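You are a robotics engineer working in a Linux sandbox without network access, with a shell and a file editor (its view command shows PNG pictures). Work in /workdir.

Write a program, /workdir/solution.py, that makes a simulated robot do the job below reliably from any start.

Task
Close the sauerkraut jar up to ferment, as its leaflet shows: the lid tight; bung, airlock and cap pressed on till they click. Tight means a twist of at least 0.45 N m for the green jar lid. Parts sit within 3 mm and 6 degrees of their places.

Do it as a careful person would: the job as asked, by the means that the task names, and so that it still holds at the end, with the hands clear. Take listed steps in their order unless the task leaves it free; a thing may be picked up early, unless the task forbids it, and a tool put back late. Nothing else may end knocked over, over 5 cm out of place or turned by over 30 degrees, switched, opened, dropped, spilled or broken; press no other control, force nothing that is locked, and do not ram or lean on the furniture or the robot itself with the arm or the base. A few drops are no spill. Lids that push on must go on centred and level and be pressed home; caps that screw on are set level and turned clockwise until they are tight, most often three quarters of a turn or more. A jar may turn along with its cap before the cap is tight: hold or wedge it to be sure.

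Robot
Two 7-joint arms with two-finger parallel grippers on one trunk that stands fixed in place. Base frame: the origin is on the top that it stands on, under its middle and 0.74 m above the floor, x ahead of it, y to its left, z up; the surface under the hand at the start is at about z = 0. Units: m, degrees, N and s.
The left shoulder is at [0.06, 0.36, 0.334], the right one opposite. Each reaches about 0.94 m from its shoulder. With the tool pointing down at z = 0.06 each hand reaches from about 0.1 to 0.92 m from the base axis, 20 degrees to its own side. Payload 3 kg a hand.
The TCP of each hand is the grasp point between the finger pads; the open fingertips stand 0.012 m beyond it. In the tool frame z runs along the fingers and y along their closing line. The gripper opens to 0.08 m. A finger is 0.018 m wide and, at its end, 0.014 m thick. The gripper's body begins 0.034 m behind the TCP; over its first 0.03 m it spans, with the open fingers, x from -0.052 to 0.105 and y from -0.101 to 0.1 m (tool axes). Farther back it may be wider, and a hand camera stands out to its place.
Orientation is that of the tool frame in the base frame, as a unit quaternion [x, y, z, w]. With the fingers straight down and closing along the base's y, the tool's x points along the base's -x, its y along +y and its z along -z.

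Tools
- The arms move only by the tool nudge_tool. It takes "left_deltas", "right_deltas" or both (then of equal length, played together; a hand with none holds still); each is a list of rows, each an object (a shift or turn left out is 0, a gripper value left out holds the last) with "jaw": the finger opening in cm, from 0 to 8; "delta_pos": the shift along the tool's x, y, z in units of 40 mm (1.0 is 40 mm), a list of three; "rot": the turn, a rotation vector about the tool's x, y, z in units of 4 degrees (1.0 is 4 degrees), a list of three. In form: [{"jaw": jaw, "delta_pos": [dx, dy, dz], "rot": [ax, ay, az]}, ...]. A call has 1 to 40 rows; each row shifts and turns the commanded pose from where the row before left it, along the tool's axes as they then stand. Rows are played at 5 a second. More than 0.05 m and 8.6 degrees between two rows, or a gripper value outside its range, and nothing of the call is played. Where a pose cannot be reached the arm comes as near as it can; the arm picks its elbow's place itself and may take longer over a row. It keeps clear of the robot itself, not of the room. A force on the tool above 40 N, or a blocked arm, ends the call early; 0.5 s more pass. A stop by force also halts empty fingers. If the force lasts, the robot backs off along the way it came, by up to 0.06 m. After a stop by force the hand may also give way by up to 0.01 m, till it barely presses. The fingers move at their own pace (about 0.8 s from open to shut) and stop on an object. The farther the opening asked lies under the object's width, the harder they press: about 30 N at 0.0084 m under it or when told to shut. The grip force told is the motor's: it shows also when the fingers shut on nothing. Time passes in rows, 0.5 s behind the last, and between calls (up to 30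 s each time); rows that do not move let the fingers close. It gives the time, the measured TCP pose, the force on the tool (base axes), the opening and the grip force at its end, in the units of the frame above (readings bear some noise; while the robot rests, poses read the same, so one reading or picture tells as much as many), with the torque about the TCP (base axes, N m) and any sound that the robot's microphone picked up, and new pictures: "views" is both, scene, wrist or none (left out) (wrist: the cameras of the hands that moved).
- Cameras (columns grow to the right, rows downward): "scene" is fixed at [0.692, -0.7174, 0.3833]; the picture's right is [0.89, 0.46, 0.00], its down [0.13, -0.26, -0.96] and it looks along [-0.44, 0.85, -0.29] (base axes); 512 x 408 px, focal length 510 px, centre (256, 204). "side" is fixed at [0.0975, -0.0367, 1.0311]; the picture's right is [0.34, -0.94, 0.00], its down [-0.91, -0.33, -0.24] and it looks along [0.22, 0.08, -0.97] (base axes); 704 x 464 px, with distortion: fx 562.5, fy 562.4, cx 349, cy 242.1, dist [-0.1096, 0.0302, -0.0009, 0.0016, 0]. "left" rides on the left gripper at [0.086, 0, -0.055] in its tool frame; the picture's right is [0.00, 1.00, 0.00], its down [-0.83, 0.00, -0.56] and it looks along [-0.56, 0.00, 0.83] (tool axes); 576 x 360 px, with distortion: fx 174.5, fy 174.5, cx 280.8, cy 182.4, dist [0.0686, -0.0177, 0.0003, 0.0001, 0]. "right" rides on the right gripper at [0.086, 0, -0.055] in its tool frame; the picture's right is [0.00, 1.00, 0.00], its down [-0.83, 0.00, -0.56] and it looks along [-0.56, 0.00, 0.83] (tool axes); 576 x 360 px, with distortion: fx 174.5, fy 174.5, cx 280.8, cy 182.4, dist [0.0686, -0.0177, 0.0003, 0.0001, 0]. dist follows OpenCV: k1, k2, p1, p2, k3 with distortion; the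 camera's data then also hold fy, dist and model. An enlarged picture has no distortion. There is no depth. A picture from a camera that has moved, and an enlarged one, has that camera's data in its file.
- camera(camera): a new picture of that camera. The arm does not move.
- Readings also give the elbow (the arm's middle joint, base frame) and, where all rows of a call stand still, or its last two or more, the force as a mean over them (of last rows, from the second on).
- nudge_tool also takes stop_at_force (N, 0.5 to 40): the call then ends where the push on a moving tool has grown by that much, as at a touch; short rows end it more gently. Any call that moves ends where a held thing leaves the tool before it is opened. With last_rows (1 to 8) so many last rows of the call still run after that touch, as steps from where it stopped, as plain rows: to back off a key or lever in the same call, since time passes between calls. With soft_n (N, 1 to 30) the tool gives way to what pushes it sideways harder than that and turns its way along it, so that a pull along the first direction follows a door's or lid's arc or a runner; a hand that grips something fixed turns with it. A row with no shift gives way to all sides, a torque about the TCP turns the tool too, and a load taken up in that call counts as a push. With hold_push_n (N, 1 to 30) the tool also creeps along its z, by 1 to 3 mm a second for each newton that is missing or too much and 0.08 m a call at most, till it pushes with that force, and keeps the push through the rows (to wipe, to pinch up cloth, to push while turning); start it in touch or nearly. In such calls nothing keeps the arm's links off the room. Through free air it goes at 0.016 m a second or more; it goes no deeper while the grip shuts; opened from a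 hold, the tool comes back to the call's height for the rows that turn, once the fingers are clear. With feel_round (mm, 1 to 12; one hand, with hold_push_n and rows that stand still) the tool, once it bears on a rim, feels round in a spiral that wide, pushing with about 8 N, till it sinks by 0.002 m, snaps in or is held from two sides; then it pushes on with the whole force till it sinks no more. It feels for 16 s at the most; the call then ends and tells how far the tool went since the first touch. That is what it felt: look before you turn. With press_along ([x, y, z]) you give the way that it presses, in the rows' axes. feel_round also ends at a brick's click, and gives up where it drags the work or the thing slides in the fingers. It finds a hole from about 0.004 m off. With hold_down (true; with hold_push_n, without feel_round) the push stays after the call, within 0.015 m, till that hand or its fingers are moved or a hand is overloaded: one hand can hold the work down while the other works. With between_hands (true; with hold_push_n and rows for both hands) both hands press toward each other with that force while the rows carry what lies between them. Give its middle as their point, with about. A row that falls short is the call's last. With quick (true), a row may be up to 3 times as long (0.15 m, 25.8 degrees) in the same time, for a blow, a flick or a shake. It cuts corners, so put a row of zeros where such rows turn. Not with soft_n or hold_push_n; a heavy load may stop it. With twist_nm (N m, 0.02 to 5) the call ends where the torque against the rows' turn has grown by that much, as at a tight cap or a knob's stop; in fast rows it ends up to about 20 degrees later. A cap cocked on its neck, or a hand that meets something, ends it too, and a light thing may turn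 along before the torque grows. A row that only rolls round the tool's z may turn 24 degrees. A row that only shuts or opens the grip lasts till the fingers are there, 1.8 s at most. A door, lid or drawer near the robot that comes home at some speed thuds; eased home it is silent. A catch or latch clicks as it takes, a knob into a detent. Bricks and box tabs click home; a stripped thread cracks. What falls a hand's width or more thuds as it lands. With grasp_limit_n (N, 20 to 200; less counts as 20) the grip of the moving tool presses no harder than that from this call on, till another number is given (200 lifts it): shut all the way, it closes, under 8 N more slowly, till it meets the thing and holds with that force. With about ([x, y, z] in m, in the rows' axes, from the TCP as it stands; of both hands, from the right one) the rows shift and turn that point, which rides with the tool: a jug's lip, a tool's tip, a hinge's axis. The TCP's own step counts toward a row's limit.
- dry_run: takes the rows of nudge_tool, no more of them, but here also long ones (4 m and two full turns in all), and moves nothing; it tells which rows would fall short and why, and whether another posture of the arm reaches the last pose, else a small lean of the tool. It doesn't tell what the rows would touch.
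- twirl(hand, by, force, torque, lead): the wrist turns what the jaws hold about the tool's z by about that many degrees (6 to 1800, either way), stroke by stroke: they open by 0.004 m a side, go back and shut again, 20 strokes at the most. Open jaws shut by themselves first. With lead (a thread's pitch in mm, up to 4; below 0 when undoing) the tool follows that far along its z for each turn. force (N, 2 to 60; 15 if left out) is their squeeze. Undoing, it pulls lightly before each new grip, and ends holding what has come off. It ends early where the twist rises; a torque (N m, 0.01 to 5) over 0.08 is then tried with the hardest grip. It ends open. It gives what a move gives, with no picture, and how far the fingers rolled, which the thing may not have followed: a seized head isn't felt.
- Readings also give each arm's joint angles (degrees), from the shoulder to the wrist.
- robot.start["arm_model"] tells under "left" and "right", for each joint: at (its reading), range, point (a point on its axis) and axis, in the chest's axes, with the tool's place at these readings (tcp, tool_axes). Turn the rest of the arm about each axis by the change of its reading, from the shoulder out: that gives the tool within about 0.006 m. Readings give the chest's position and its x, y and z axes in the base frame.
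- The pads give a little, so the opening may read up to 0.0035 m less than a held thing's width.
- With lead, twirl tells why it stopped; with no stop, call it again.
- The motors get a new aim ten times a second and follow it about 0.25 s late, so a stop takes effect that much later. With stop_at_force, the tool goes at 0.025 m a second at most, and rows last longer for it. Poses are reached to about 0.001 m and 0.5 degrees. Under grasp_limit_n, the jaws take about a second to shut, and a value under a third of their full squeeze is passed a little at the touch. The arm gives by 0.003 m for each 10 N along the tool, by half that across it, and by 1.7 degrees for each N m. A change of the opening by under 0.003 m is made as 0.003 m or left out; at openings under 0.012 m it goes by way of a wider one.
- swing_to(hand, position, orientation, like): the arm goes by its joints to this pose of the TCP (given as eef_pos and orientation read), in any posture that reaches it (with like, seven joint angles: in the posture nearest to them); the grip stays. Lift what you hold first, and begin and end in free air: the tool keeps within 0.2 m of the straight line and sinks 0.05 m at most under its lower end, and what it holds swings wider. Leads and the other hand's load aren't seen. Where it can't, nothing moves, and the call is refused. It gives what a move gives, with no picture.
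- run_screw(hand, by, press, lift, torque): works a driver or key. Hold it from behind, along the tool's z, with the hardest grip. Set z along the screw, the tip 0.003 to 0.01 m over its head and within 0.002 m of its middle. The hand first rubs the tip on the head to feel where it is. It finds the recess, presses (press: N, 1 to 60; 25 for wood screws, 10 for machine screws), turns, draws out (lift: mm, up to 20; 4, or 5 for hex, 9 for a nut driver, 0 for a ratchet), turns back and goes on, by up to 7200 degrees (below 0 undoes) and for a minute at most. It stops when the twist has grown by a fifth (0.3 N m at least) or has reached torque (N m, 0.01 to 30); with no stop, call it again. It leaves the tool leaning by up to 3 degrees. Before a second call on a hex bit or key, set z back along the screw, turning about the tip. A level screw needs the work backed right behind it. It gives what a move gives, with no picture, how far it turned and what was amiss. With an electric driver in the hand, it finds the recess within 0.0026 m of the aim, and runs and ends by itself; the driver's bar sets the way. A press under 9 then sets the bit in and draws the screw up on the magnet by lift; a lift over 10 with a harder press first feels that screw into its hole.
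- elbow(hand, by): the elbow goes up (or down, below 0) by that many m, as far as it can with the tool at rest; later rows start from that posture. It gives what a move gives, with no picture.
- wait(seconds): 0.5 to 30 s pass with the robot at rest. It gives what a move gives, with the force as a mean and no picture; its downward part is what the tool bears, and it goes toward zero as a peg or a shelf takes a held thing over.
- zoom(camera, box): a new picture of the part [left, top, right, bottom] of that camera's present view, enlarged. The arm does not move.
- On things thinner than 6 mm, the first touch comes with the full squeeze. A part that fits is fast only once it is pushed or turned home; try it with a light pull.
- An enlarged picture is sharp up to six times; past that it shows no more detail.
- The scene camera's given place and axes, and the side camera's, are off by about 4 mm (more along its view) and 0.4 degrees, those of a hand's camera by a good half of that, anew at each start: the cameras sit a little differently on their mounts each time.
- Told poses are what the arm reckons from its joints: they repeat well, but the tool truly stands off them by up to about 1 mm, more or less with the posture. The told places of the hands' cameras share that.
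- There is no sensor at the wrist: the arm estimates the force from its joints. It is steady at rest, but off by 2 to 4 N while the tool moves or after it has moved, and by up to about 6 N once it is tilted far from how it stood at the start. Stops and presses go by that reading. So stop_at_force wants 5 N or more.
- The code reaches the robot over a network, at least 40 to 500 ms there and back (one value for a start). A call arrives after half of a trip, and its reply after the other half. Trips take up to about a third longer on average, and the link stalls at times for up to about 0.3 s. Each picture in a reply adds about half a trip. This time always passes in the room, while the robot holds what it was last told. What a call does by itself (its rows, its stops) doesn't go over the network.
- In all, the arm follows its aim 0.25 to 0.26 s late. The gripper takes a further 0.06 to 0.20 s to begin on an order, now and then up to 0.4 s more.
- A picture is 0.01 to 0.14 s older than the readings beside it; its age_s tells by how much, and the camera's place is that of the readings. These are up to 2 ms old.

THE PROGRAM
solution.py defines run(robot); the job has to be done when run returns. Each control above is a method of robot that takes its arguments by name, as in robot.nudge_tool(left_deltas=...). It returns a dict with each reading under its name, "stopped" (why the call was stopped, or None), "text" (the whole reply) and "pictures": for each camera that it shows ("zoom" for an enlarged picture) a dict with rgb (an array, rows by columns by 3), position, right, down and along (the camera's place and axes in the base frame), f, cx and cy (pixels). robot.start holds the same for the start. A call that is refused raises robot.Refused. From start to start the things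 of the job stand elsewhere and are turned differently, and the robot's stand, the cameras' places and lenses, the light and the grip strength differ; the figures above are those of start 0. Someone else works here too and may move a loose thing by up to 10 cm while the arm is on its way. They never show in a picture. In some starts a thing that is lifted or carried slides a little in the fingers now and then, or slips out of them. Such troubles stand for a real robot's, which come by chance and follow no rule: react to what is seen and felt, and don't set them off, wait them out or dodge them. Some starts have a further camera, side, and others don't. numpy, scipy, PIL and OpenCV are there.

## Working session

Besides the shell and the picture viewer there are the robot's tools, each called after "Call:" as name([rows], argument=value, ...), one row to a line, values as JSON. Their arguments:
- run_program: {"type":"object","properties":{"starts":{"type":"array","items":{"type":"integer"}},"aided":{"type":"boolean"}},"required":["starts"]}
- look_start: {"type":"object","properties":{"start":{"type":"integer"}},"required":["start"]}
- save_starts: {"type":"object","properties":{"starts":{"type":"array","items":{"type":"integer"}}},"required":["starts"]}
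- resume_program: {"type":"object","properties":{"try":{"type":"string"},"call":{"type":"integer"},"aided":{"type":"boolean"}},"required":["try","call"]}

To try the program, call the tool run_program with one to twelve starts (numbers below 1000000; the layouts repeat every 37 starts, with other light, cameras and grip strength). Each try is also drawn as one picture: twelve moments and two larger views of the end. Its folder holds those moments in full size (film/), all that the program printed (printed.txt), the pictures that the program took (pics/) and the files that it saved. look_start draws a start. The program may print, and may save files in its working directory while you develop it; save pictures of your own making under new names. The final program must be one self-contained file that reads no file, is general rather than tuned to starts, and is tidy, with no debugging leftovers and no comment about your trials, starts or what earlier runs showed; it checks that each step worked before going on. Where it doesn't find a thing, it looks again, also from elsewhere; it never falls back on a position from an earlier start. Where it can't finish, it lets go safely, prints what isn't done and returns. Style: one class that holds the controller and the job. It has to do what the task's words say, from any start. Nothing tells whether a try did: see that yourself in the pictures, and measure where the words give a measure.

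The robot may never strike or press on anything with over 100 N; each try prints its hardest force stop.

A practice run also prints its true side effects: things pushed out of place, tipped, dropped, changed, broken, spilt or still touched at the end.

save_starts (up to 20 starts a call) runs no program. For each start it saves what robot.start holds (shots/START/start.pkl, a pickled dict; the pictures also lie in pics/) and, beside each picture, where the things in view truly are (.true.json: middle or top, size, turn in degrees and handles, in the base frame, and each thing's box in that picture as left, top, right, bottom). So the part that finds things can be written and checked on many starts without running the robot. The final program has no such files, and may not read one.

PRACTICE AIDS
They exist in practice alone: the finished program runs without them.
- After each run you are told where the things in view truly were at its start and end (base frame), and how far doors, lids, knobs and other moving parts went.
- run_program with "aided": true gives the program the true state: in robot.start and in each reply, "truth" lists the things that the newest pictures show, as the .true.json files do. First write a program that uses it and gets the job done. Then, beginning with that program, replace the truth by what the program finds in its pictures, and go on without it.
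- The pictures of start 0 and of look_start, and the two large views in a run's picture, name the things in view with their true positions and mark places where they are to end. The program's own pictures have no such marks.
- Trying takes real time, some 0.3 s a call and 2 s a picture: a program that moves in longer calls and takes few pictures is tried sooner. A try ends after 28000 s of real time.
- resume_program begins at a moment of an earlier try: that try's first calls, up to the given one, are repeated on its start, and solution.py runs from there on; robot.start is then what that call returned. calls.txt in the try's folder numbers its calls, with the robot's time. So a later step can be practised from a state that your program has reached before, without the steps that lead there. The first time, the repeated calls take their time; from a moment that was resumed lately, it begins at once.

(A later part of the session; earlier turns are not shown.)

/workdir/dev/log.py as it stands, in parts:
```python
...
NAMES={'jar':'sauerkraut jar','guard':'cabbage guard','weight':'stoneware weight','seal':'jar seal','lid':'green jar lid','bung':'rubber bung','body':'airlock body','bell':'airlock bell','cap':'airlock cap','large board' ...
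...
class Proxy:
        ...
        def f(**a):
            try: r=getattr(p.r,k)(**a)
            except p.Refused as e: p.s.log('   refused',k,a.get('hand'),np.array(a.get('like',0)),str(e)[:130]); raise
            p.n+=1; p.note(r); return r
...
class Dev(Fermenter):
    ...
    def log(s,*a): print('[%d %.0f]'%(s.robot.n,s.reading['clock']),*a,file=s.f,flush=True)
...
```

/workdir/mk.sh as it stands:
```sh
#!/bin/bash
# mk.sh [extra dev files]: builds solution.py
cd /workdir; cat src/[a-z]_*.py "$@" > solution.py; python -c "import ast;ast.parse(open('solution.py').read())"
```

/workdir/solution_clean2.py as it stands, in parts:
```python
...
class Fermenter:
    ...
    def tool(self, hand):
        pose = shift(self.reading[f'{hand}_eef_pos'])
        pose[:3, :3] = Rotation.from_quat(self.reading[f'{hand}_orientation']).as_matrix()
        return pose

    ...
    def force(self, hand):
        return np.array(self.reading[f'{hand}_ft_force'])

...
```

Call:
run_program(starts=[125,126,127,128,129,130,131,132,133,134,135,136])

```text
start 125: the program ran to its end; ended at 680 s after 426 calls; force stops 0; side effects: none; picture: runs/092_start125/film.png
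truly, at the start (base frame, m): sauerkraut jar middle [0.332, 0.091, 0.059], turned 108.0 degrees; cabbage guard middle [0.232, 0.474, 0.024], turned 176.0 degrees; stoneware weight middle [0.263, 0.308, 0.024], turned 93.0 degrees; jar seal middle [0.456, 0.42, 0.012], turned -29.0 degrees; airlock bell middle [0.227, 0.004, 0.018], turned -52.0 degrees; green jar lid middle [0.373, 0.262, 0.028], turned -93.0 degrees; rubber bung middle [0.268, -0.063, 0.022], turned 6.0 degrees; airlock body middle [0.42, -0.281, 0.018], turned 101.0 degrees; airlock cap middle [0.345, -0.055, 0.016], turned 70.0 degrees; fermenting jar leaflet middle [0.58, 0.117, 0.133], turned -88.0 degrees; jar parts board middle [0.316, 0.325, 0.005], turned -93.0 degrees
truly, at the end (base frame, m): sauerkraut jar middle [0.331, 0.09, 0.059], turned 104.0 degrees; cabbage guard middle [0.331, 0.089, 0.097], turned -89.0 degrees; stoneware weight middle [0.331, 0.089, 0.098], turned 89.0 degrees; jar seal middle [0.331, 0.09, 0.117], turned -80.0 degrees; airlock bell middle [0.331, 0.091, 0.182], turned -5.0 degrees; green jar lid middle [0.331, 0.09, 0.123], turned 62.0 degrees; rubber bung middle [0.331, 0.09, 0.141], turned 58.0 degrees; airlock body middle [0.331, 0.09, 0.172], turned 144.0 degrees; airlock cap middle [0.331, 0.09, 0.207], turned 91.0 degrees

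start 126: the program ran to its end; ended at 539 s after 378 calls; force stops 0; side effects: none; picture: runs/092_start126/film.png
truly, at the start (base frame, m): sauerkraut jar middle [0.347, 0.014, 0.059], turned 92.0 degrees; cabbage guard middle [0.255, 0.278, 0.027], turned 151.0 degrees; stoneware weight middle [0.305, 0.163, 0.024], turned -90.0 degrees; jar seal middle [0.46, 0.302, 0.015], turned 85.0 degrees; airlock bell middle [0.306, -0.098, 0.018], turned -109.0 degrees; green jar lid middle [0.43, 0.165, 0.028], turned -90.0 degrees; rubber bung middle [0.375, -0.195, 0.022], turned 24.0 degrees; airlock body middle [0.427, -0.078, 0.018], turned -151.0 degrees; airlock cap middle [0.291, -0.218, 0.016], turned -12.0 degrees; fermenting jar leaflet middle [0.625, 0.052, 0.133], turned -90.0 degrees; airlock board middle [0.363, -0.213, 0.017], turned -77.0 degrees; jar parts board middle [0.37, 0.225, 0.005], turned -90.0 degrees
truly, at the end (base frame, m): sauerkraut jar middle [0.348, 0.013, 0.059], turned 90.0 degrees; cabbage guard middle [0.347, 0.012, 0.097], turned 170.0 degrees; stoneware weight middle [0.347, 0.012, 0.098], turned -94.0 degrees; jar seal middle [0.347, 0.013, 0.117], turned 88.0 degrees; airlock bell middle [0.349, 0.014, 0.182], turned -118.0 degrees; green jar lid middle [0.348, 0.013, 0.123], turned 80.0 degrees; rubber bung middle [0.348, 0.013, 0.141], turned 85.0 degrees; airlock body middle [0.348, 0.013, 0.172], turned 162.0 degrees; airlock cap middle [0.348, 0.013, 0.207], turned 138.0 degrees

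start 127: the program ran to its end; ended at 566 s after 393 calls; force stops 0; side effects: none; picture: runs/092_start127/film.png
truly, at the start (base frame, m): sauerkraut jar middle [0.321, 0.018, 0.059], turned 174.0 degrees; cabbage guard middle [0.214, 0.278, 0.027], turned -13.0 degrees; stoneware weight middle [0.22, 0.167, 0.024], turned -132.0 degrees; jar seal middle [0.422, 0.354, 0.013], turned 77.0 degrees; airlock bell middle [0.397, -0.157, 0.018], turned -135.0 degrees; green jar lid middle [0.379, 0.193, 0.028], turned 49.0 degrees; rubber bung middle [0.321, -0.185, 0.022], turned 60.0 degrees; airlock body middle [0.357, -0.373, 0.018], turned 94.0 degrees; airlock cap middle [0.297, -0.116, 0.014], turned -32.0 degrees; fermenting jar leaflet middle [0.583, 0.021, 0.133], turned -91.0 degrees; airlock board middle [0.294, -0.202, 0.017], turned -83.0 degrees; jar parts board middle [0.326, 0.233, 0.005], turned -84.0 degrees
truly, at the end (base frame, m): sauerkraut jar middle [0.32, 0.017, 0.059], turned 171.0 degrees; cabbage guard middle [0.321, 0.017, 0.097], turned 26.0 degrees; stoneware weight middle [0.321, 0.017, 0.098], turned 32.0 degrees; jar seal middle [0.32, 0.017, 0.117], turned 21.0 degrees; airlock bell middle [0.32, 0.017, 0.182], turned -145.0 degrees; green jar lid middle [0.32, 0.017, 0.123], turned -176.0 degrees; rubber bung middle [0.32, 0.017, 0.141], turned 46.0 degrees; airlock body middle [0.32, 0.017, 0.172], turned -80.0 degrees; airlock cap middle [0.32, 0.017, 0.207], turned 0.0 degrees

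start 128: the program ran to its end; ended at 532 s after 389 calls; force stops 0; side effects: none; picture: runs/092_start128/film.png
truly, at the start (base frame, m): sauerkraut jar middle [0.326, 0.082, 0.059], turned 95.0 degrees; cabbage guard middle [0.236, 0.407, 0.025], turned 42.0 degrees; stoneware weight middle [0.278, 0.29, 0.024], turned -28.0 degrees; jar seal middle [0.424, 0.457, 0.015], turned 117.0 degrees; airlock bell middle [0.286, -0.019, 0.027], turned -48.0 degrees; green jar lid middle [0.426, 0.289, 0.028], turned -93.0 degrees; rubber bung middle [0.262, -0.083, 0.013], turned -98.0 degrees; airlock body middle [0.354, -0.055, 0.027], turned 40.0 degrees; airlock cap middle [0.323, -0.161, 0.016], turned 12.0 degrees; fermenting jar leaflet middle [0.628, 0.211, 0.133], turned -90.0 degrees; jar parts board middle [0.369, 0.352, 0.005], turned -93.0 degrees; airlock board middle [0.355, -0.09, 0.017], turned -90.0 degrees
truly, at the end (base frame, m): sauerkraut jar middle [0.327, 0.08, 0.059], turned 88.0 degrees; cabbage guard middle [0.327, 0.08, 0.097], turned -30.0 degrees; stoneware weight middle [0.327, 0.079, 0.098], turned -34.0 degrees; jar seal middle [0.327, 0.08, 0.117], turned 83.0 degrees; airlock bell middle [0.325, 0.08, 0.182], turned -50.0 degrees; green jar lid middle [0.327, 0.08, 0.123], turned 70.0 degrees; rubber bung middle [0.327, 0.08, 0.142], turned -110.0 degrees; airlock body middle [0.326, 0.08, 0.172], turned -36.0 degrees; airlock cap middle [0.326, 0.08, 0.207], turned 84.0 degrees

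start 129: the program ran to its end; ended at 606 s after 426 calls; force stops 0; side effects: none; picture: runs/092_start129/film.png
truly, at the start (base frame, m): sauerkraut jar middle [0.239, 0.053, 0.059], turned 84.0 degrees; cabbage guard middle [0.192, 0.386, 0.027], turned 38.0 degrees; stoneware weight middle [0.214, 0.223, 0.024], turned 132.0 degrees; jar seal middle [0.308, 0.41, 0.015], turned -62.0 degrees; airlock bell middle [0.265, -0.079, 0.027], turned -41.0 degrees; green jar lid middle [0.36, 0.257, 0.028], turned -74.0 degrees; rubber bung middle [0.227, -0.134, 0.022], turned 173.0 degrees; airlock body middle [0.36, -0.133, 0.027], turned 45.0 degrees; airlock cap middle [0.257, -0.183, 0.016], turned -80.0 degrees; fermenting jar leaflet middle [0.572, 0.03, 0.133], turned -93.0 degrees; airlock board middle [0.292, -0.135, 0.017], turned -80.0 degrees
truly, at the end (base frame, m): sauerkraut jar middle [0.239, 0.051, 0.059], turned 76.0 degrees; cabbage guard middle [0.239, 0.051, 0.097], turned 38.0 degrees; stoneware weight middle [0.239, 0.051, 0.098], turned -179.0 degrees; jar seal middle [0.238, 0.051, 0.117], turned -50.0 degrees; airlock bell middle [0.239, 0.051, 0.182], turned -23.0 degrees; green jar lid middle [0.239, 0.051, 0.123], turned 78.0 degrees; rubber bung middle [0.239, 0.051, 0.141], turned -49.0 degrees; airlock body middle [0.238, 0.051, 0.172], turned 1.0 degrees; airlock cap middle [0.238, 0.051, 0.207], turned 68.0 degrees

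start 130: the program ran to its end; ended at 704 s after 478 calls; force stops 0; side effects: none; picture: runs/092_start130/film.png
truly, at the start (base frame, m): sauerkraut jar middle [0.262, 0.002, 0.059], turned -32.0 degrees; cabbage guard middle [0.2, 0.288, 0.027], turned 78.0 degrees; stoneware weight middle [0.185, 0.164, 0.024], turned 115.0 degrees; jar seal middle [0.361, 0.335, 0.015], turned -65.0 degrees; airlock bell middle [0.275, -0.084, 0.01], turned -5.0 degrees; green jar lid middle [0.359, 0.169, 0.028], turned -91.0 degrees; rubber bung middle [0.383, -0.145, 0.022], turned 61.0 degrees; airlock body middle [0.377, -0.339, 0.018], turned -161.0 degrees; airlock cap middle [0.256, -0.197, 0.016], turned -55.0 degrees; fermenting jar leaflet middle [0.558, 0.045, 0.133], turned -87.0 degrees; jar parts board middle [0.299, 0.229, 0.005], turned -91.0 degrees; airlock board middle [0.305, -0.188, 0.017], turned -91.0 degrees
truly, at the end (base frame, m): sauerkraut jar middle [0.262, 0.001, 0.059], turned -35.0 degrees; cabbage guard middle [0.26, -0.002, 0.097], turned 92.0 degrees; stoneware weight middle [0.26, -0.003, 0.098], turned 111.0 degrees; jar seal middle [0.262, 0.001, 0.117], turned -96.0 degrees; airlock bell middle [0.262, 0.001, 0.182], turned 23.0 degrees; green jar lid middle [0.262, 0.001, 0.123], turned 44.0 degrees; rubber bung middle [0.262, 0.001, 0.141], turned 95.0 degrees; airlock body middle [0.262, 0.001, 0.172], turned 77.0 degrees; airlock cap middle [0.262, 0.001, 0.207], turned 81.0 degrees

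start 131: the program ran to its end; ended at 605 s after 397 calls; force stops 0; side effects: none; picture: runs/092_start131/film.png
truly, at the start (base frame, m): sauerkraut jar middle [0.352, 0.057, 0.059], turned -119.0 degrees; cabbage guard middle [0.296, 0.432, 0.024], turned -88.0 degrees; stoneware weight middle [0.319, 0.229, 0.024], turned -118.0 degrees; jar seal middle [0.475, 0.365, 0.015], turned 92.0 degrees; airlock bell middle [0.257, -0.098, 0.01], turned -90.0 degrees; green jar lid middle [0.43, 0.236, 0.028], turned -87.0 degrees; rubber bung middle [0.432, -0.187, 0.022], turned 149.0 degrees; airlock body middle [0.364, -0.234, 0.024], turned -164.0 degrees; airlock cap middle [0.44, -0.065, 0.012], turned 98.0 degrees; fermenting jar leaflet middle [0.641, 0.028, 0.133], turned -90.0 degrees; airlock board middle [0.355, -0.14, 0.017], turned -90.0 degrees; jar parts board middle [0.367, 0.293, 0.005], turned -87.0 degrees
truly, at the end (base frame, m): sauerkraut jar middle [0.352, 0.058, 0.059], turned -119.0 degrees; cabbage guard middle [0.351, 0.057, 0.097], turned -37.0 degrees; stoneware weight middle [0.352, 0.057, 0.098], turned 51.0 degrees; jar seal middle [0.353, 0.059, 0.117], turned 57.0 degrees; airlock bell middle [0.351, 0.058, 0.182], turned -118.0 degrees; green jar lid middle [0.352, 0.058, 0.123], turned 55.0 degrees; rubber bung middle [0.352, 0.058, 0.142], turned -156.0 degrees; airlock body middle [0.352, 0.058, 0.172], turned 13.0 degrees; airlock cap middle [0.352, 0.057, 0.207], turned 155.0 degrees

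start 132: the program ran to its end; ended at 624 s after 448 calls; force stops 0; side effects: none; picture: runs/092_start132/film.png
truly, at the start (base frame, m): sauerkraut jar middle [0.324, -0.002, 0.059], turned 117.0 degrees; cabbage guard middle [0.265, 0.324, 0.027], turned -99.0 degrees; stoneware weight middle [0.248, 0.176, 0.022], turned 137.0 degrees; jar seal middle [0.429, 0.336, 0.015], turned 130.0 degrees; airlock bell middle [0.37, -0.176, 0.027], turned -58.0 degrees; green jar lid middle [0.443, 0.173, 0.028], turned -87.0 degrees; rubber bung middle [0.448, -0.064, 0.013], turned -69.0 degrees; airlock body middle [0.368, -0.293, 0.018], turned -100.0 degrees; airlock cap middle [0.281, -0.119, 0.013], turned -150.0 degrees; fermenting jar leaflet middle [0.629, 0.022, 0.133], turned -92.0 degrees; jar parts board middle [0.38, 0.229, 0.005], turned -87.0 degrees; airlock board middle [0.364, -0.183, 0.017], turned -94.0 degrees
truly, at the end (base frame, m): sauerkraut jar middle [0.336, -0.056, 0.059], turned 125.0 degrees; cabbage guard middle [0.335, -0.056, 0.097], turned -74.0 degrees; stoneware weight middle [0.336, -0.055, 0.098], turned 60.0 degrees; jar seal middle [0.336, -0.056, 0.117], turned 40.0 degrees; airlock bell middle [0.335, -0.055, 0.182], turned -28.0 degrees; green jar lid middle [0.336, -0.056, 0.123], turned 54.0 degrees; rubber bung middle [0.336, -0.056, 0.141], turned -138.0 degrees; airlock body middle [0.336, -0.056, 0.172], turned -85.0 degrees; airlock cap middle [0.336, -0.056, 0.207], turned -51.0 degrees

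start 133: the program ran to its end; ended at 595 s after 440 calls; force stops 0; side effects: none; picture: runs/092_start133/film.png
truly, at the start (base frame, m): sauerkraut jar middle [0.396, -0.013, 0.059], turned -119.0 degrees; cabbage guard middle [0.238, 0.363, 0.025], turned -164.0 degrees; stoneware weight middle [0.262, 0.208, 0.024], turned 29.0 degrees; jar seal middle [0.466, 0.338, 0.013], turned -35.0 degrees; airlock bell middle [0.324, -0.284, 0.01], turned -4.0 degrees; green jar lid middle [0.4, 0.158, 0.028], turned -99.0 degrees; rubber bung middle [0.352, -0.124, 0.022], turned 177.0 degrees; airlock body middle [0.432, -0.21, 0.026], turned -141.0 degrees; airlock cap middle [0.301, -0.202, 0.016], turned 121.0 degrees; fermenting jar leaflet middle [0.609, 0.023, 0.133], turned -90.0 degrees; airlock board middle [0.354, -0.185, 0.017], turned -89.0 degrees; jar parts board middle [0.35, 0.226, 0.005], turned -99.0 degrees
truly, at the end (base frame, m): sauerkraut jar middle [0.395, -0.013, 0.059], turned -124.0 degrees; cabbage guard middle [0.395, -0.013, 0.097], turned 74.0 degrees; stoneware weight middle [0.395, -0.013, 0.098], turned 89.0 degrees; jar seal middle [0.395, -0.013, 0.117], turned -54.0 degrees; airlock bell middle [0.396, -0.013, 0.182], turned 174.0 degrees; green jar lid middle [0.395, -0.013, 0.123], turned 53.0 degrees; rubber bung middle [0.395, -0.013, 0.141], turned 176.0 degrees; airlock body middle [0.395, -0.013, 0.172], turned 81.0 degrees; airlock cap middle [0.395, -0.013, 0.207], turned -106.0 degrees

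start 134: the program ran to its end; ended at 750 s after 414 calls; force stops 0; side effects: none; picture: runs/092_start134/film.png
truly, at the start (base frame, m): sauerkraut jar middle [0.238, 0.002, 0.059], turned -141.0 degrees; cabbage guard middle [0.213, 0.358, 0.027], turned 171.0 degrees; stoneware weight middle [0.18, 0.164, 0.021], turned -1.0 degrees; jar seal middle [0.379, 0.386, 0.012], turned -164.0 degrees; airlock bell middle [0.338, -0.287, 0.01], turned 177.0 degrees; green jar lid middle [0.391, 0.245, 0.028], turned -119.0 degrees; rubber bung middle [0.212, -0.148, 0.013], turned -179.0 degrees; airlock body middle [0.332, -0.17, 0.027], turned -124.0 degrees; airlock cap middle [0.392, -0.22, 0.013], turned 77.0 degrees; fermenting jar leaflet middle [0.583, -0.011, 0.133], turned -90.0 degrees; jar parts board middle [0.32, 0.239, 0.005], turned -93.0 degrees; airlock board middle [0.305, -0.19, 0.017], turned -90.0 degrees
truly, at the end (base frame, m): sauerkraut jar middle [0.238, 0.001, 0.059], turned -150.0 degrees; cabbage guard middle [0.239, -0.002, 0.097], turned 144.0 degrees; stoneware weight middle [0.239, -0.002, 0.098], turned -25.0 degrees; jar seal middle [0.239, 0.0, 0.117], turned 139.0 degrees; airlock bell middle [0.238, 0.0, 0.182], turned 40.0 degrees; green jar lid middle [0.238, 0.001, 0.123], turned -4.0 degrees; rubber bung middle [0.238, 0.001, 0.141], turned -18.0 degrees; airlock body middle [0.238, 0.001, 0.172], turned -66.0 degrees; airlock cap middle [0.238, 0.001, 0.207], turned 96.0 degrees

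start 135: the program ran to its end; ended at 771 s after 467 calls; force stops 0; side effects: none; picture: runs/092_start135/film.png
truly, at the start (base frame, m): sauerkraut jar middle [0.33, 0.116, 0.059], turned -6.0 degrees; cabbage guard middle [0.258, 0.435, 0.027], turned 9.0 degrees; stoneware weight middle [0.229, 0.28, 0.021], turned -77.0 degrees; jar seal middle [0.443, 0.454, 0.015], turned 6.0 degrees; airlock bell middle [0.426, -0.078, 0.027], turned -107.0 degrees; green jar lid middle [0.382, 0.283, 0.028], turned -109.0 degrees; rubber bung middle [0.384, -0.184, 0.013], turned -158.0 degrees; airlock body middle [0.367, 0.003, 0.025], turned 85.0 degrees; airlock cap middle [0.297, -0.165, 0.016], turned 99.0 degrees; fermenting jar leaflet middle [0.638, 0.007, 0.133], turned -90.0 degrees; airlock board middle [0.355, -0.09, 0.017], turned -90.0 degrees; jar parts board middle [0.362, 0.35, 0.005], turned -85.0 degrees
truly, at the end (base frame, m): sauerkraut jar middle [0.33, 0.116, 0.059], turned -8.0 degrees; cabbage guard middle [0.331, 0.116, 0.097], turned -2.0 degrees; stoneware weight middle [0.33, 0.116, 0.098], turned -80.0 degrees; jar seal middle [0.331, 0.115, 0.117], turned -69.0 degrees; airlock bell middle [0.33, 0.116, 0.182], turned -93.0 degrees; green jar lid middle [0.33, 0.116, 0.123], turned 45.0 degrees; rubber bung middle [0.33, 0.116, 0.142], turned 51.0 degrees; airlock body middle [0.33, 0.116, 0.172], turned -20.0 degrees; airlock cap middle [0.33, 0.116, 0.207], turned -72.0 degrees

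start 136: the program ran to its end; ended at 532 s after 380 calls; force stops 0; side effects: none; picture: runs/092_start136/film.png
truly, at the start (base frame, m): sauerkraut jar middle [0.371, 0.105, 0.059], turned -80.0 degrees; cabbage guard middle [0.272, 0.432, 0.027], turned -94.0 degrees; stoneware weight middle [0.251, 0.308, 0.024], turned 135.0 degrees; jar seal middle [0.428, 0.412, 0.015], turned -114.0 degrees; airlock bell middle [0.344, 0.004, 0.027], turned 74.0 degrees; green jar lid middle [0.397, 0.262, 0.028], turned -163.0 degrees; rubber bung middle [0.445, -0.05, 0.013], turned -25.0 degrees; airlock body middle [0.466, -0.164, 0.018], turned -14.0 degrees; airlock cap middle [0.314, -0.093, 0.016], turned -61.0 degrees; fermenting jar leaflet middle [0.624, 0.086, 0.133], turned -91.0 degrees; jar parts board middle [0.355, 0.327, 0.005], turned -97.0 degrees; airlock board middle [0.338, -0.072, 0.017], turned -97.0 degrees
truly, at the end (base frame, m): sauerkraut jar middle [0.371, 0.105, 0.059], turned -83.0 degrees; cabbage guard middle [0.371, 0.104, 0.097], turned -143.0 degrees; stoneware weight middle [0.371, 0.104, 0.098], turned 110.0 degrees; jar seal middle [0.372, 0.104, 0.117], turned -169.0 degrees; airlock bell middle [0.371, 0.104, 0.182], turned 77.0 degrees; green jar lid middle [0.371, 0.105, 0.123], turned -2.0 degrees; rubber bung middle [0.371, 0.105, 0.142], turned -22.0 degrees; airlock body middle [0.371, 0.105, 0.172], turned 127.0 degrees; airlock cap middle [0.371, 0.105, 0.207], turned -26.0 degrees
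```

```bash
cd /workdir; cmp solution.py solution_clean2.py && echo same; for d in runs/091_* runs/092_*; do echo "$d $(wc -c < $d/printed.txt)"; done; ls runs/092_start130; ls runs/092_start130/film; ls dev; cat dev/exp2.py
```

```text
same
runs/091_start124 0
runs/092_start125 0
runs/092_start126 0
runs/092_start127 0
runs/092_start128 0
runs/092_start129 0
runs/092_start130 0
runs/092_start131 0
runs/092_start132 0
runs/092_start133 0
runs/092_start134 0
runs/092_start135 0
runs/092_start136 0
calls.txt
film
film.png
pics
printed.txt
solution.py
00_0s.png
01_37s.png
02_61s.png
03_99s.png
04_126s.png
05_179s.png
06_223s.png
07_307s.png
08_382s.png
09_525s.png
10_623s.png
11_704s.png
_r.py
_res.py
collect.py
e1.py
e2.py
e3.py
e4.py
e5.py
e6.py
e7.py
e8.py
exp.py
exp2.py
kin0.py
lib0.py
log.py
x1.txt
x2.txt
def MAIN(s):
    s.persist(2,s.survey)
    for n in list(STEPS)[:4]: assert not s.persist(12,s.add,n)
    h=s.hand
    for k in range(4):
        s.thread_left=0; s.shunned={x:[] for x in HANDS}
        if k%2: s.shunned[h]=[s.joints(h)]
        if k==2: h=OTHER[h]; s.hover(h)
        s.over_lid(h); idle=s.idle_twist(h); s.grip_lid(h,12); s.tw=[]; T=[]; F=[]; R=[]
        for i in range(16):
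            if s.lean_on(h,24,1.2 if i<5 else 0.8): break
            T.append(s.twist(h)); F.append(s.force(h)[2])
            if i>=8 and k==0: R.append(int(s.yaws().split()[-1]))
        s.log('@ cal',h,'idle %.2f slip %.2f net %.2f F %.0f n %d'%(idle,np.mean(T[6:]),np.mean(T[6:])-idle,np.mean(F[6:]),len(T)),np.mean(R) if R else '')
        s.leave_lid(h)
    s.withdraw()
```

View /workdir/runs/092_start130/film.png

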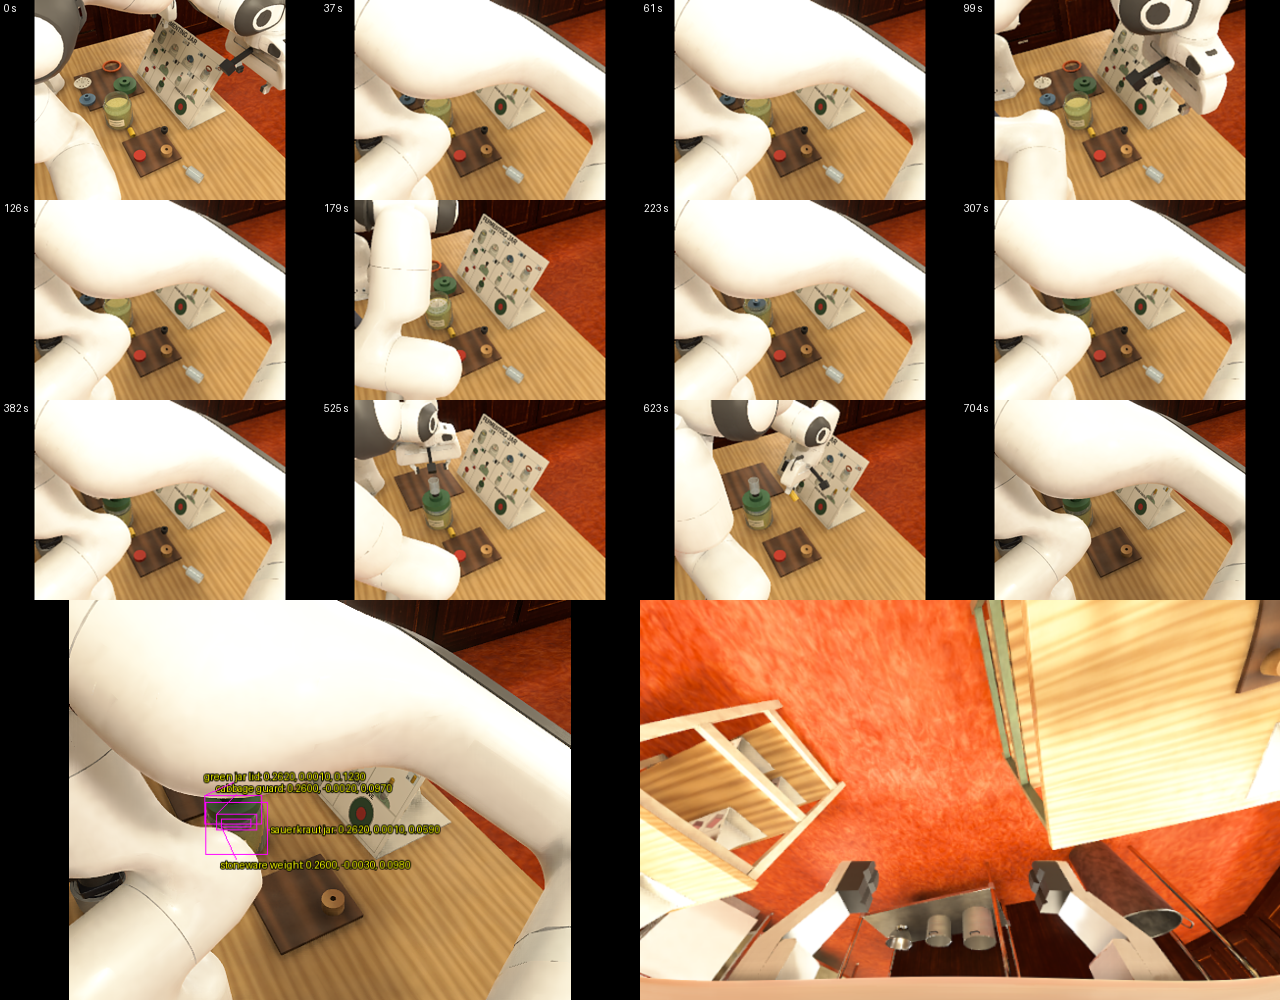

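View /workdir/runs/092_start132/film.png

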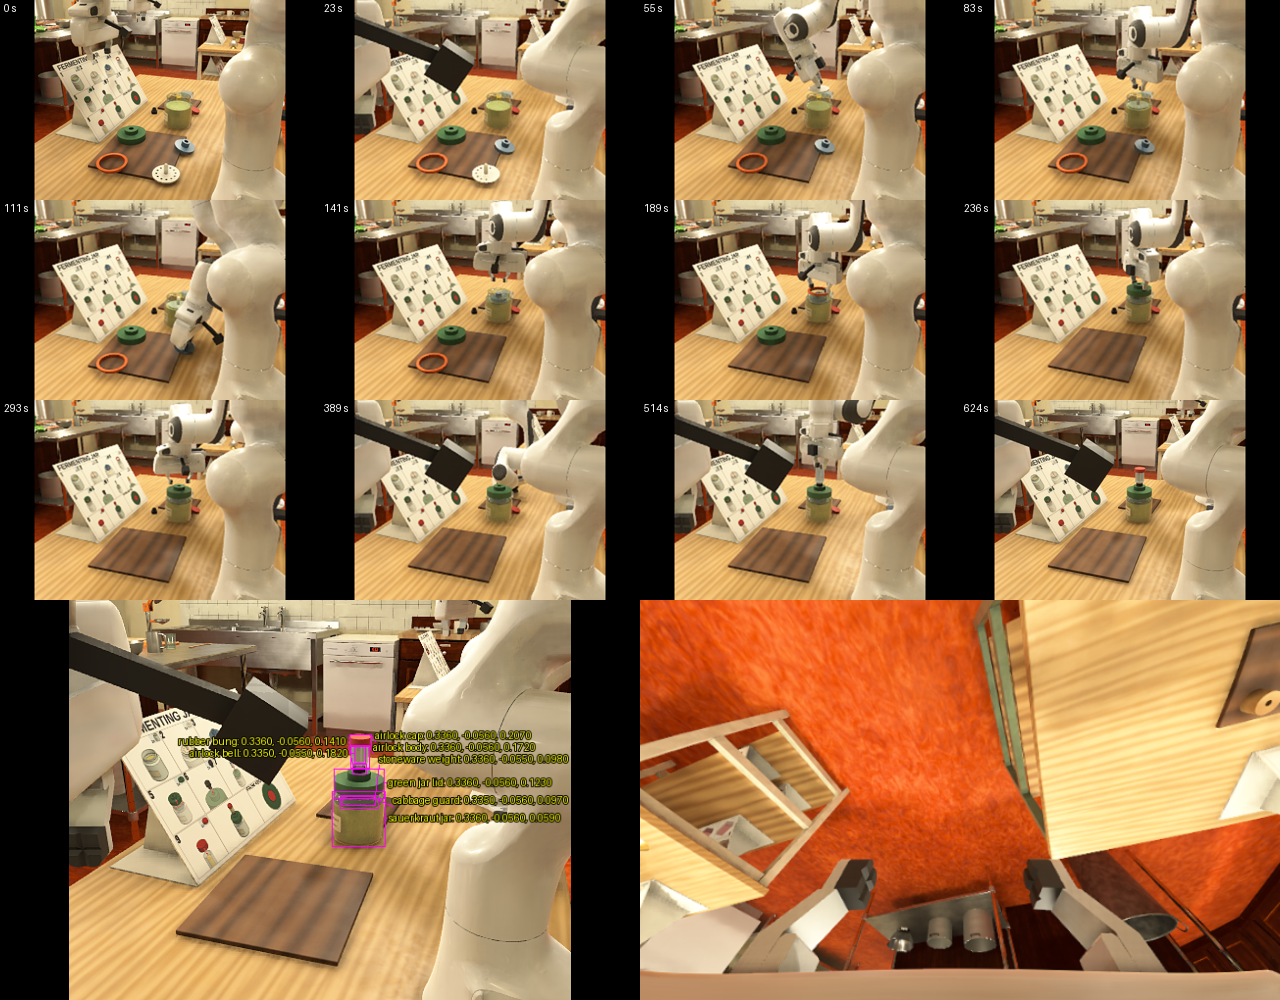

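```bash
cd /workdir && cat > dev/exp3.py <<'E'

_call=Dev.call
def call(s,control,**a):
    r=_call(s,control,**a)
    fs=[f.name for f in traceback.extract_stack()]
    if control=='nudge_tool' and ('screw_on' in fs or 'press' in fs):
        h='left' if 'left_deltas' in a else 'right'; T=s.robot.truth
        by=[f for f in fs if f in('over_lid','idle_twist','grip_lid','run_down','twist_tight','leave_lid','press','bear_on','lean_on','roll','glide','set_jaws','lift','hover','ease_off')]
        if not {'idle_twist','hover'}&set(by):
            j=np.array(T[NAMES['jar']]['centre']); t=s.tool(h)
            s.log('   .','/'.join(by[-3:]),h[0],'tcp',(t[:3,3]-j*[1,1,0])*1000,'F',s.force(h),'T',np.round(np.array(r[h+'_torque'])*100).astype(int),'jar',np.int32(np.round(j*1000)),T[NAMES['jar']]['tilt'],'g',np.int32(np.round((T[NAMES['guard']]['centre']-j)[:2]*1000)))
    return r
Dev.call=call
Dev.yaws=lambda s:''
E
./mk.sh dev/log.py dev/exp3.py
```

```text
(no output)
```

Call:
run_program(starts=[130,134,26,15], aided=true)

```text
start 130: the program ran to its end; ended at 710 s after 492 calls; force stops 0; side effects: none; picture: runs/093_start130/film.png
truly, at the start (base frame, m): sauerkraut jar middle [0.262, 0.002, 0.059], turned -32.0 degrees; cabbage guard middle [0.2, 0.288, 0.027], turned 78.0 degrees; stoneware weight middle [0.185, 0.164, 0.024], turned 115.0 degrees; jar seal middle [0.361, 0.335, 0.015], turned -65.0 degrees; airlock bell middle [0.275, -0.084, 0.01], turned -5.0 degrees; green jar lid middle [0.359, 0.169, 0.028], turned -91.0 degrees; rubber bung middle [0.383, -0.145, 0.022], turned 61.0 degrees; airlock body middle [0.377, -0.339, 0.018], turned -161.0 degrees; airlock cap middle [0.256, -0.197, 0.016], turned -55.0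 degrees; fermenting jar leaflet middle [0.558, 0.045, 0.133], turned -87.0 degrees; jar parts board middle [0.299, 0.229, 0.005], turned -91.0 degrees; airlock board middle [0.305, -0.188, 0.017], turned -91.0 degrees
truly, at the end (base frame, m): sauerkraut jar middle [0.262, 0.002, 0.059], turned -33.0 degrees; cabbage guard middle [0.262, 0.002, 0.097], turned 39.0 degrees; stoneware weight middle [0.262, 0.001, 0.098], turned 111.0 degrees; jar seal middle [0.263, 0.002, 0.117], turned -94.0 degrees; airlock bell middle [0.262, 0.002, 0.182], turned -91.0 degrees; green jar lid middle [0.262, 0.002, 0.123], turned 50.0 degrees; rubber bung middle [0.262, 0.002, 0.142], turned 103.0 degrees; airlock body middle [0.262, 0.002, 0.172], turned 80.0 degrees; airlock cap middle [0.262, 0.002, 0.207], turned 82.0 degrees
['the fingers did not close on the guard']

start 134: the program ran to its end; ended at 725 s after 405 calls; force stops 0; side effects: none; picture: runs/093_start134/film.png
truly, at the start (base frame, m): sauerkraut jar middle [0.238, 0.002, 0.059], turned -141.0 degrees; cabbage guard middle [0.213, 0.358, 0.027], turned 171.0 degrees; stoneware weight middle [0.18, 0.164, 0.021], turned -1.0 degrees; jar seal middle [0.379, 0.386, 0.012], turned -164.0 degrees; airlock bell middle [0.338, -0.287, 0.01], turned 177.0 degrees; green jar lid middle [0.391, 0.245, 0.028], turned -119.0 degrees; rubber bung middle [0.212, -0.148, 0.013], turned -179.0 degrees; airlock body middle [0.332, -0.17, 0.027], turned -124.0 degrees; airlock cap middle [0.392, -0.22, 0.013], turned 77.0 degrees; fermenting jar leaflet middle [0.583, -0.011, 0.133], turned -90.0 degrees; jar parts board middle [0.32, 0.239, 0.005], turned -93.0 degrees; airlock board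 middle [0.305, -0.19, 0.017], turned -90.0 degrees
truly, at the end (base frame, m): sauerkraut jar middle [0.238, 0.002, 0.059], turned -143.0 degrees; cabbage guard middle [0.238, 0.001, 0.097], turned 130.0 degrees; stoneware weight middle [0.238, 0.002, 0.098], turned -20.0 degrees; jar seal middle [0.239, 0.002, 0.117], turned 165.0 degrees; airlock bell middle [0.238, 0.002, 0.182], turned 18.0 degrees; green jar lid middle [0.238, 0.002, 0.123], turned -8.0 degrees; rubber bung middle [0.238, 0.002, 0.141], turned -11.0 degrees; airlock body middle [0.238, 0.002, 0.172], turned -63.0 degrees; airlock cap middle [0.238, 0.002, 0.207], turned 104.0 degrees
[]

start 26: the program ran to its end; ended at 588 s after 395 calls; force stops 0; side effects: none; picture: runs/093_start26/film.png
truly, at the start (base frame, m): sauerkraut jar middle [0.406, -0.017, 0.059], turned -177.0 degrees; cabbage guard middle [0.261, 0.362, 0.027], turned -168.0 degrees; stoneware weight middle [0.284, 0.217, 0.024], turned -18.0 degrees; jar seal middle [0.442, 0.337, 0.015], turned -24.0 degrees; airlock bell middle [0.416, -0.138, 0.027], turned 177.0 degrees; green jar lid middle [0.434, 0.194, 0.028], turned -93.0 degrees; rubber bung middle [0.346, -0.169, 0.022], turned 153.0 degrees; airlock body middle [0.433, -0.267, 0.027], turned 80.0 degrees; airlock cap middle [0.339, -0.261, 0.016], turned -110.0 degrees; fermenting jar leaflet middle [0.639, -0.037, 0.133], turned -90.0 degrees; airlock board middle [0.371, -0.189, 0.017], turned -97.0 degrees; jar parts board middle [0.378, 0.257, 0.005], turned -93.0 degrees
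truly, at the end (base frame, m): sauerkraut jar middle [0.406, -0.017, 0.059], turned -178.0 degrees; cabbage guard middle [0.407, -0.018, 0.097], turned -158.0 degrees; stoneware weight middle [0.406, -0.018, 0.098], turned 178.0 degrees; jar seal middle [0.406, -0.018, 0.117], turned -67.0 degrees; airlock bell middle [0.406, -0.018, 0.182], turned -152.0 degrees; green jar lid middle [0.406, -0.017, 0.123], turned 31.0 degrees; rubber bung middle [0.406, -0.017, 0.141], turned -177.0 degrees; airlock body middle [0.406, -0.018, 0.172], turned 132.0 degrees; airlock cap middle [0.405, -0.018, 0.207], turned 13.0 degrees
[]

start 15: the program ran to its end; ended at 675 s after 433 calls; force stops 0; side effects: none; picture: runs/093_start15/film.png
truly, at the start (base frame, m): sauerkraut jar middle [0.347, 0.014, 0.059], turned 92.0 degrees; cabbage guard middle [0.255, 0.278, 0.027], turned 151.0 degrees; stoneware weight middle [0.305, 0.163, 0.024], turned -90.0 degrees; jar seal middle [0.46, 0.302, 0.015], turned 85.0 degrees; airlock bell middle [0.306, -0.098, 0.018], turned -109.0 degrees; green jar lid middle [0.43, 0.165, 0.028], turned -90.0 degrees; rubber bung middle [0.375, -0.195, 0.022], turned 24.0 degrees; airlock body middle [0.427, -0.078, 0.018], turned -151.0 degrees; airlock cap middle [0.291, -0.218, 0.016], turned -12.0 degrees; fermenting jar leaflet middle [0.625, 0.052, 0.133], turned -90.0 degrees; airlock board middle [0.363, -0.213, 0.017], turned -77.0 degrees; jar parts board middle [0.37, 0.225, 0.005], turned -90.0 degrees
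truly, at the end (base frame, m): sauerkraut jar middle [0.346, 0.014, 0.059], turned 71.0 degrees; cabbage guard middle [0.345, 0.013, 0.097], turned 151.0 degrees; stoneware weight middle [0.345, 0.013, 0.098], turned -94.0 degrees; jar seal middle [0.346, 0.014, 0.117], turned 26.0 degrees; airlock bell middle [0.346, 0.014, 0.182], turned -112.0 degrees; green jar lid middle [0.346, 0.014, 0.123], turned 25.0 degrees; rubber bung middle [0.346, 0.014, 0.141], turned 89.0 degrees; airlock body middle [0.346, 0.014, 0.172], turned -163.0 degrees; airlock cap middle [0.346, 0.014, 0.207], turned 125.0 degrees
['the bung is not where it was']
```

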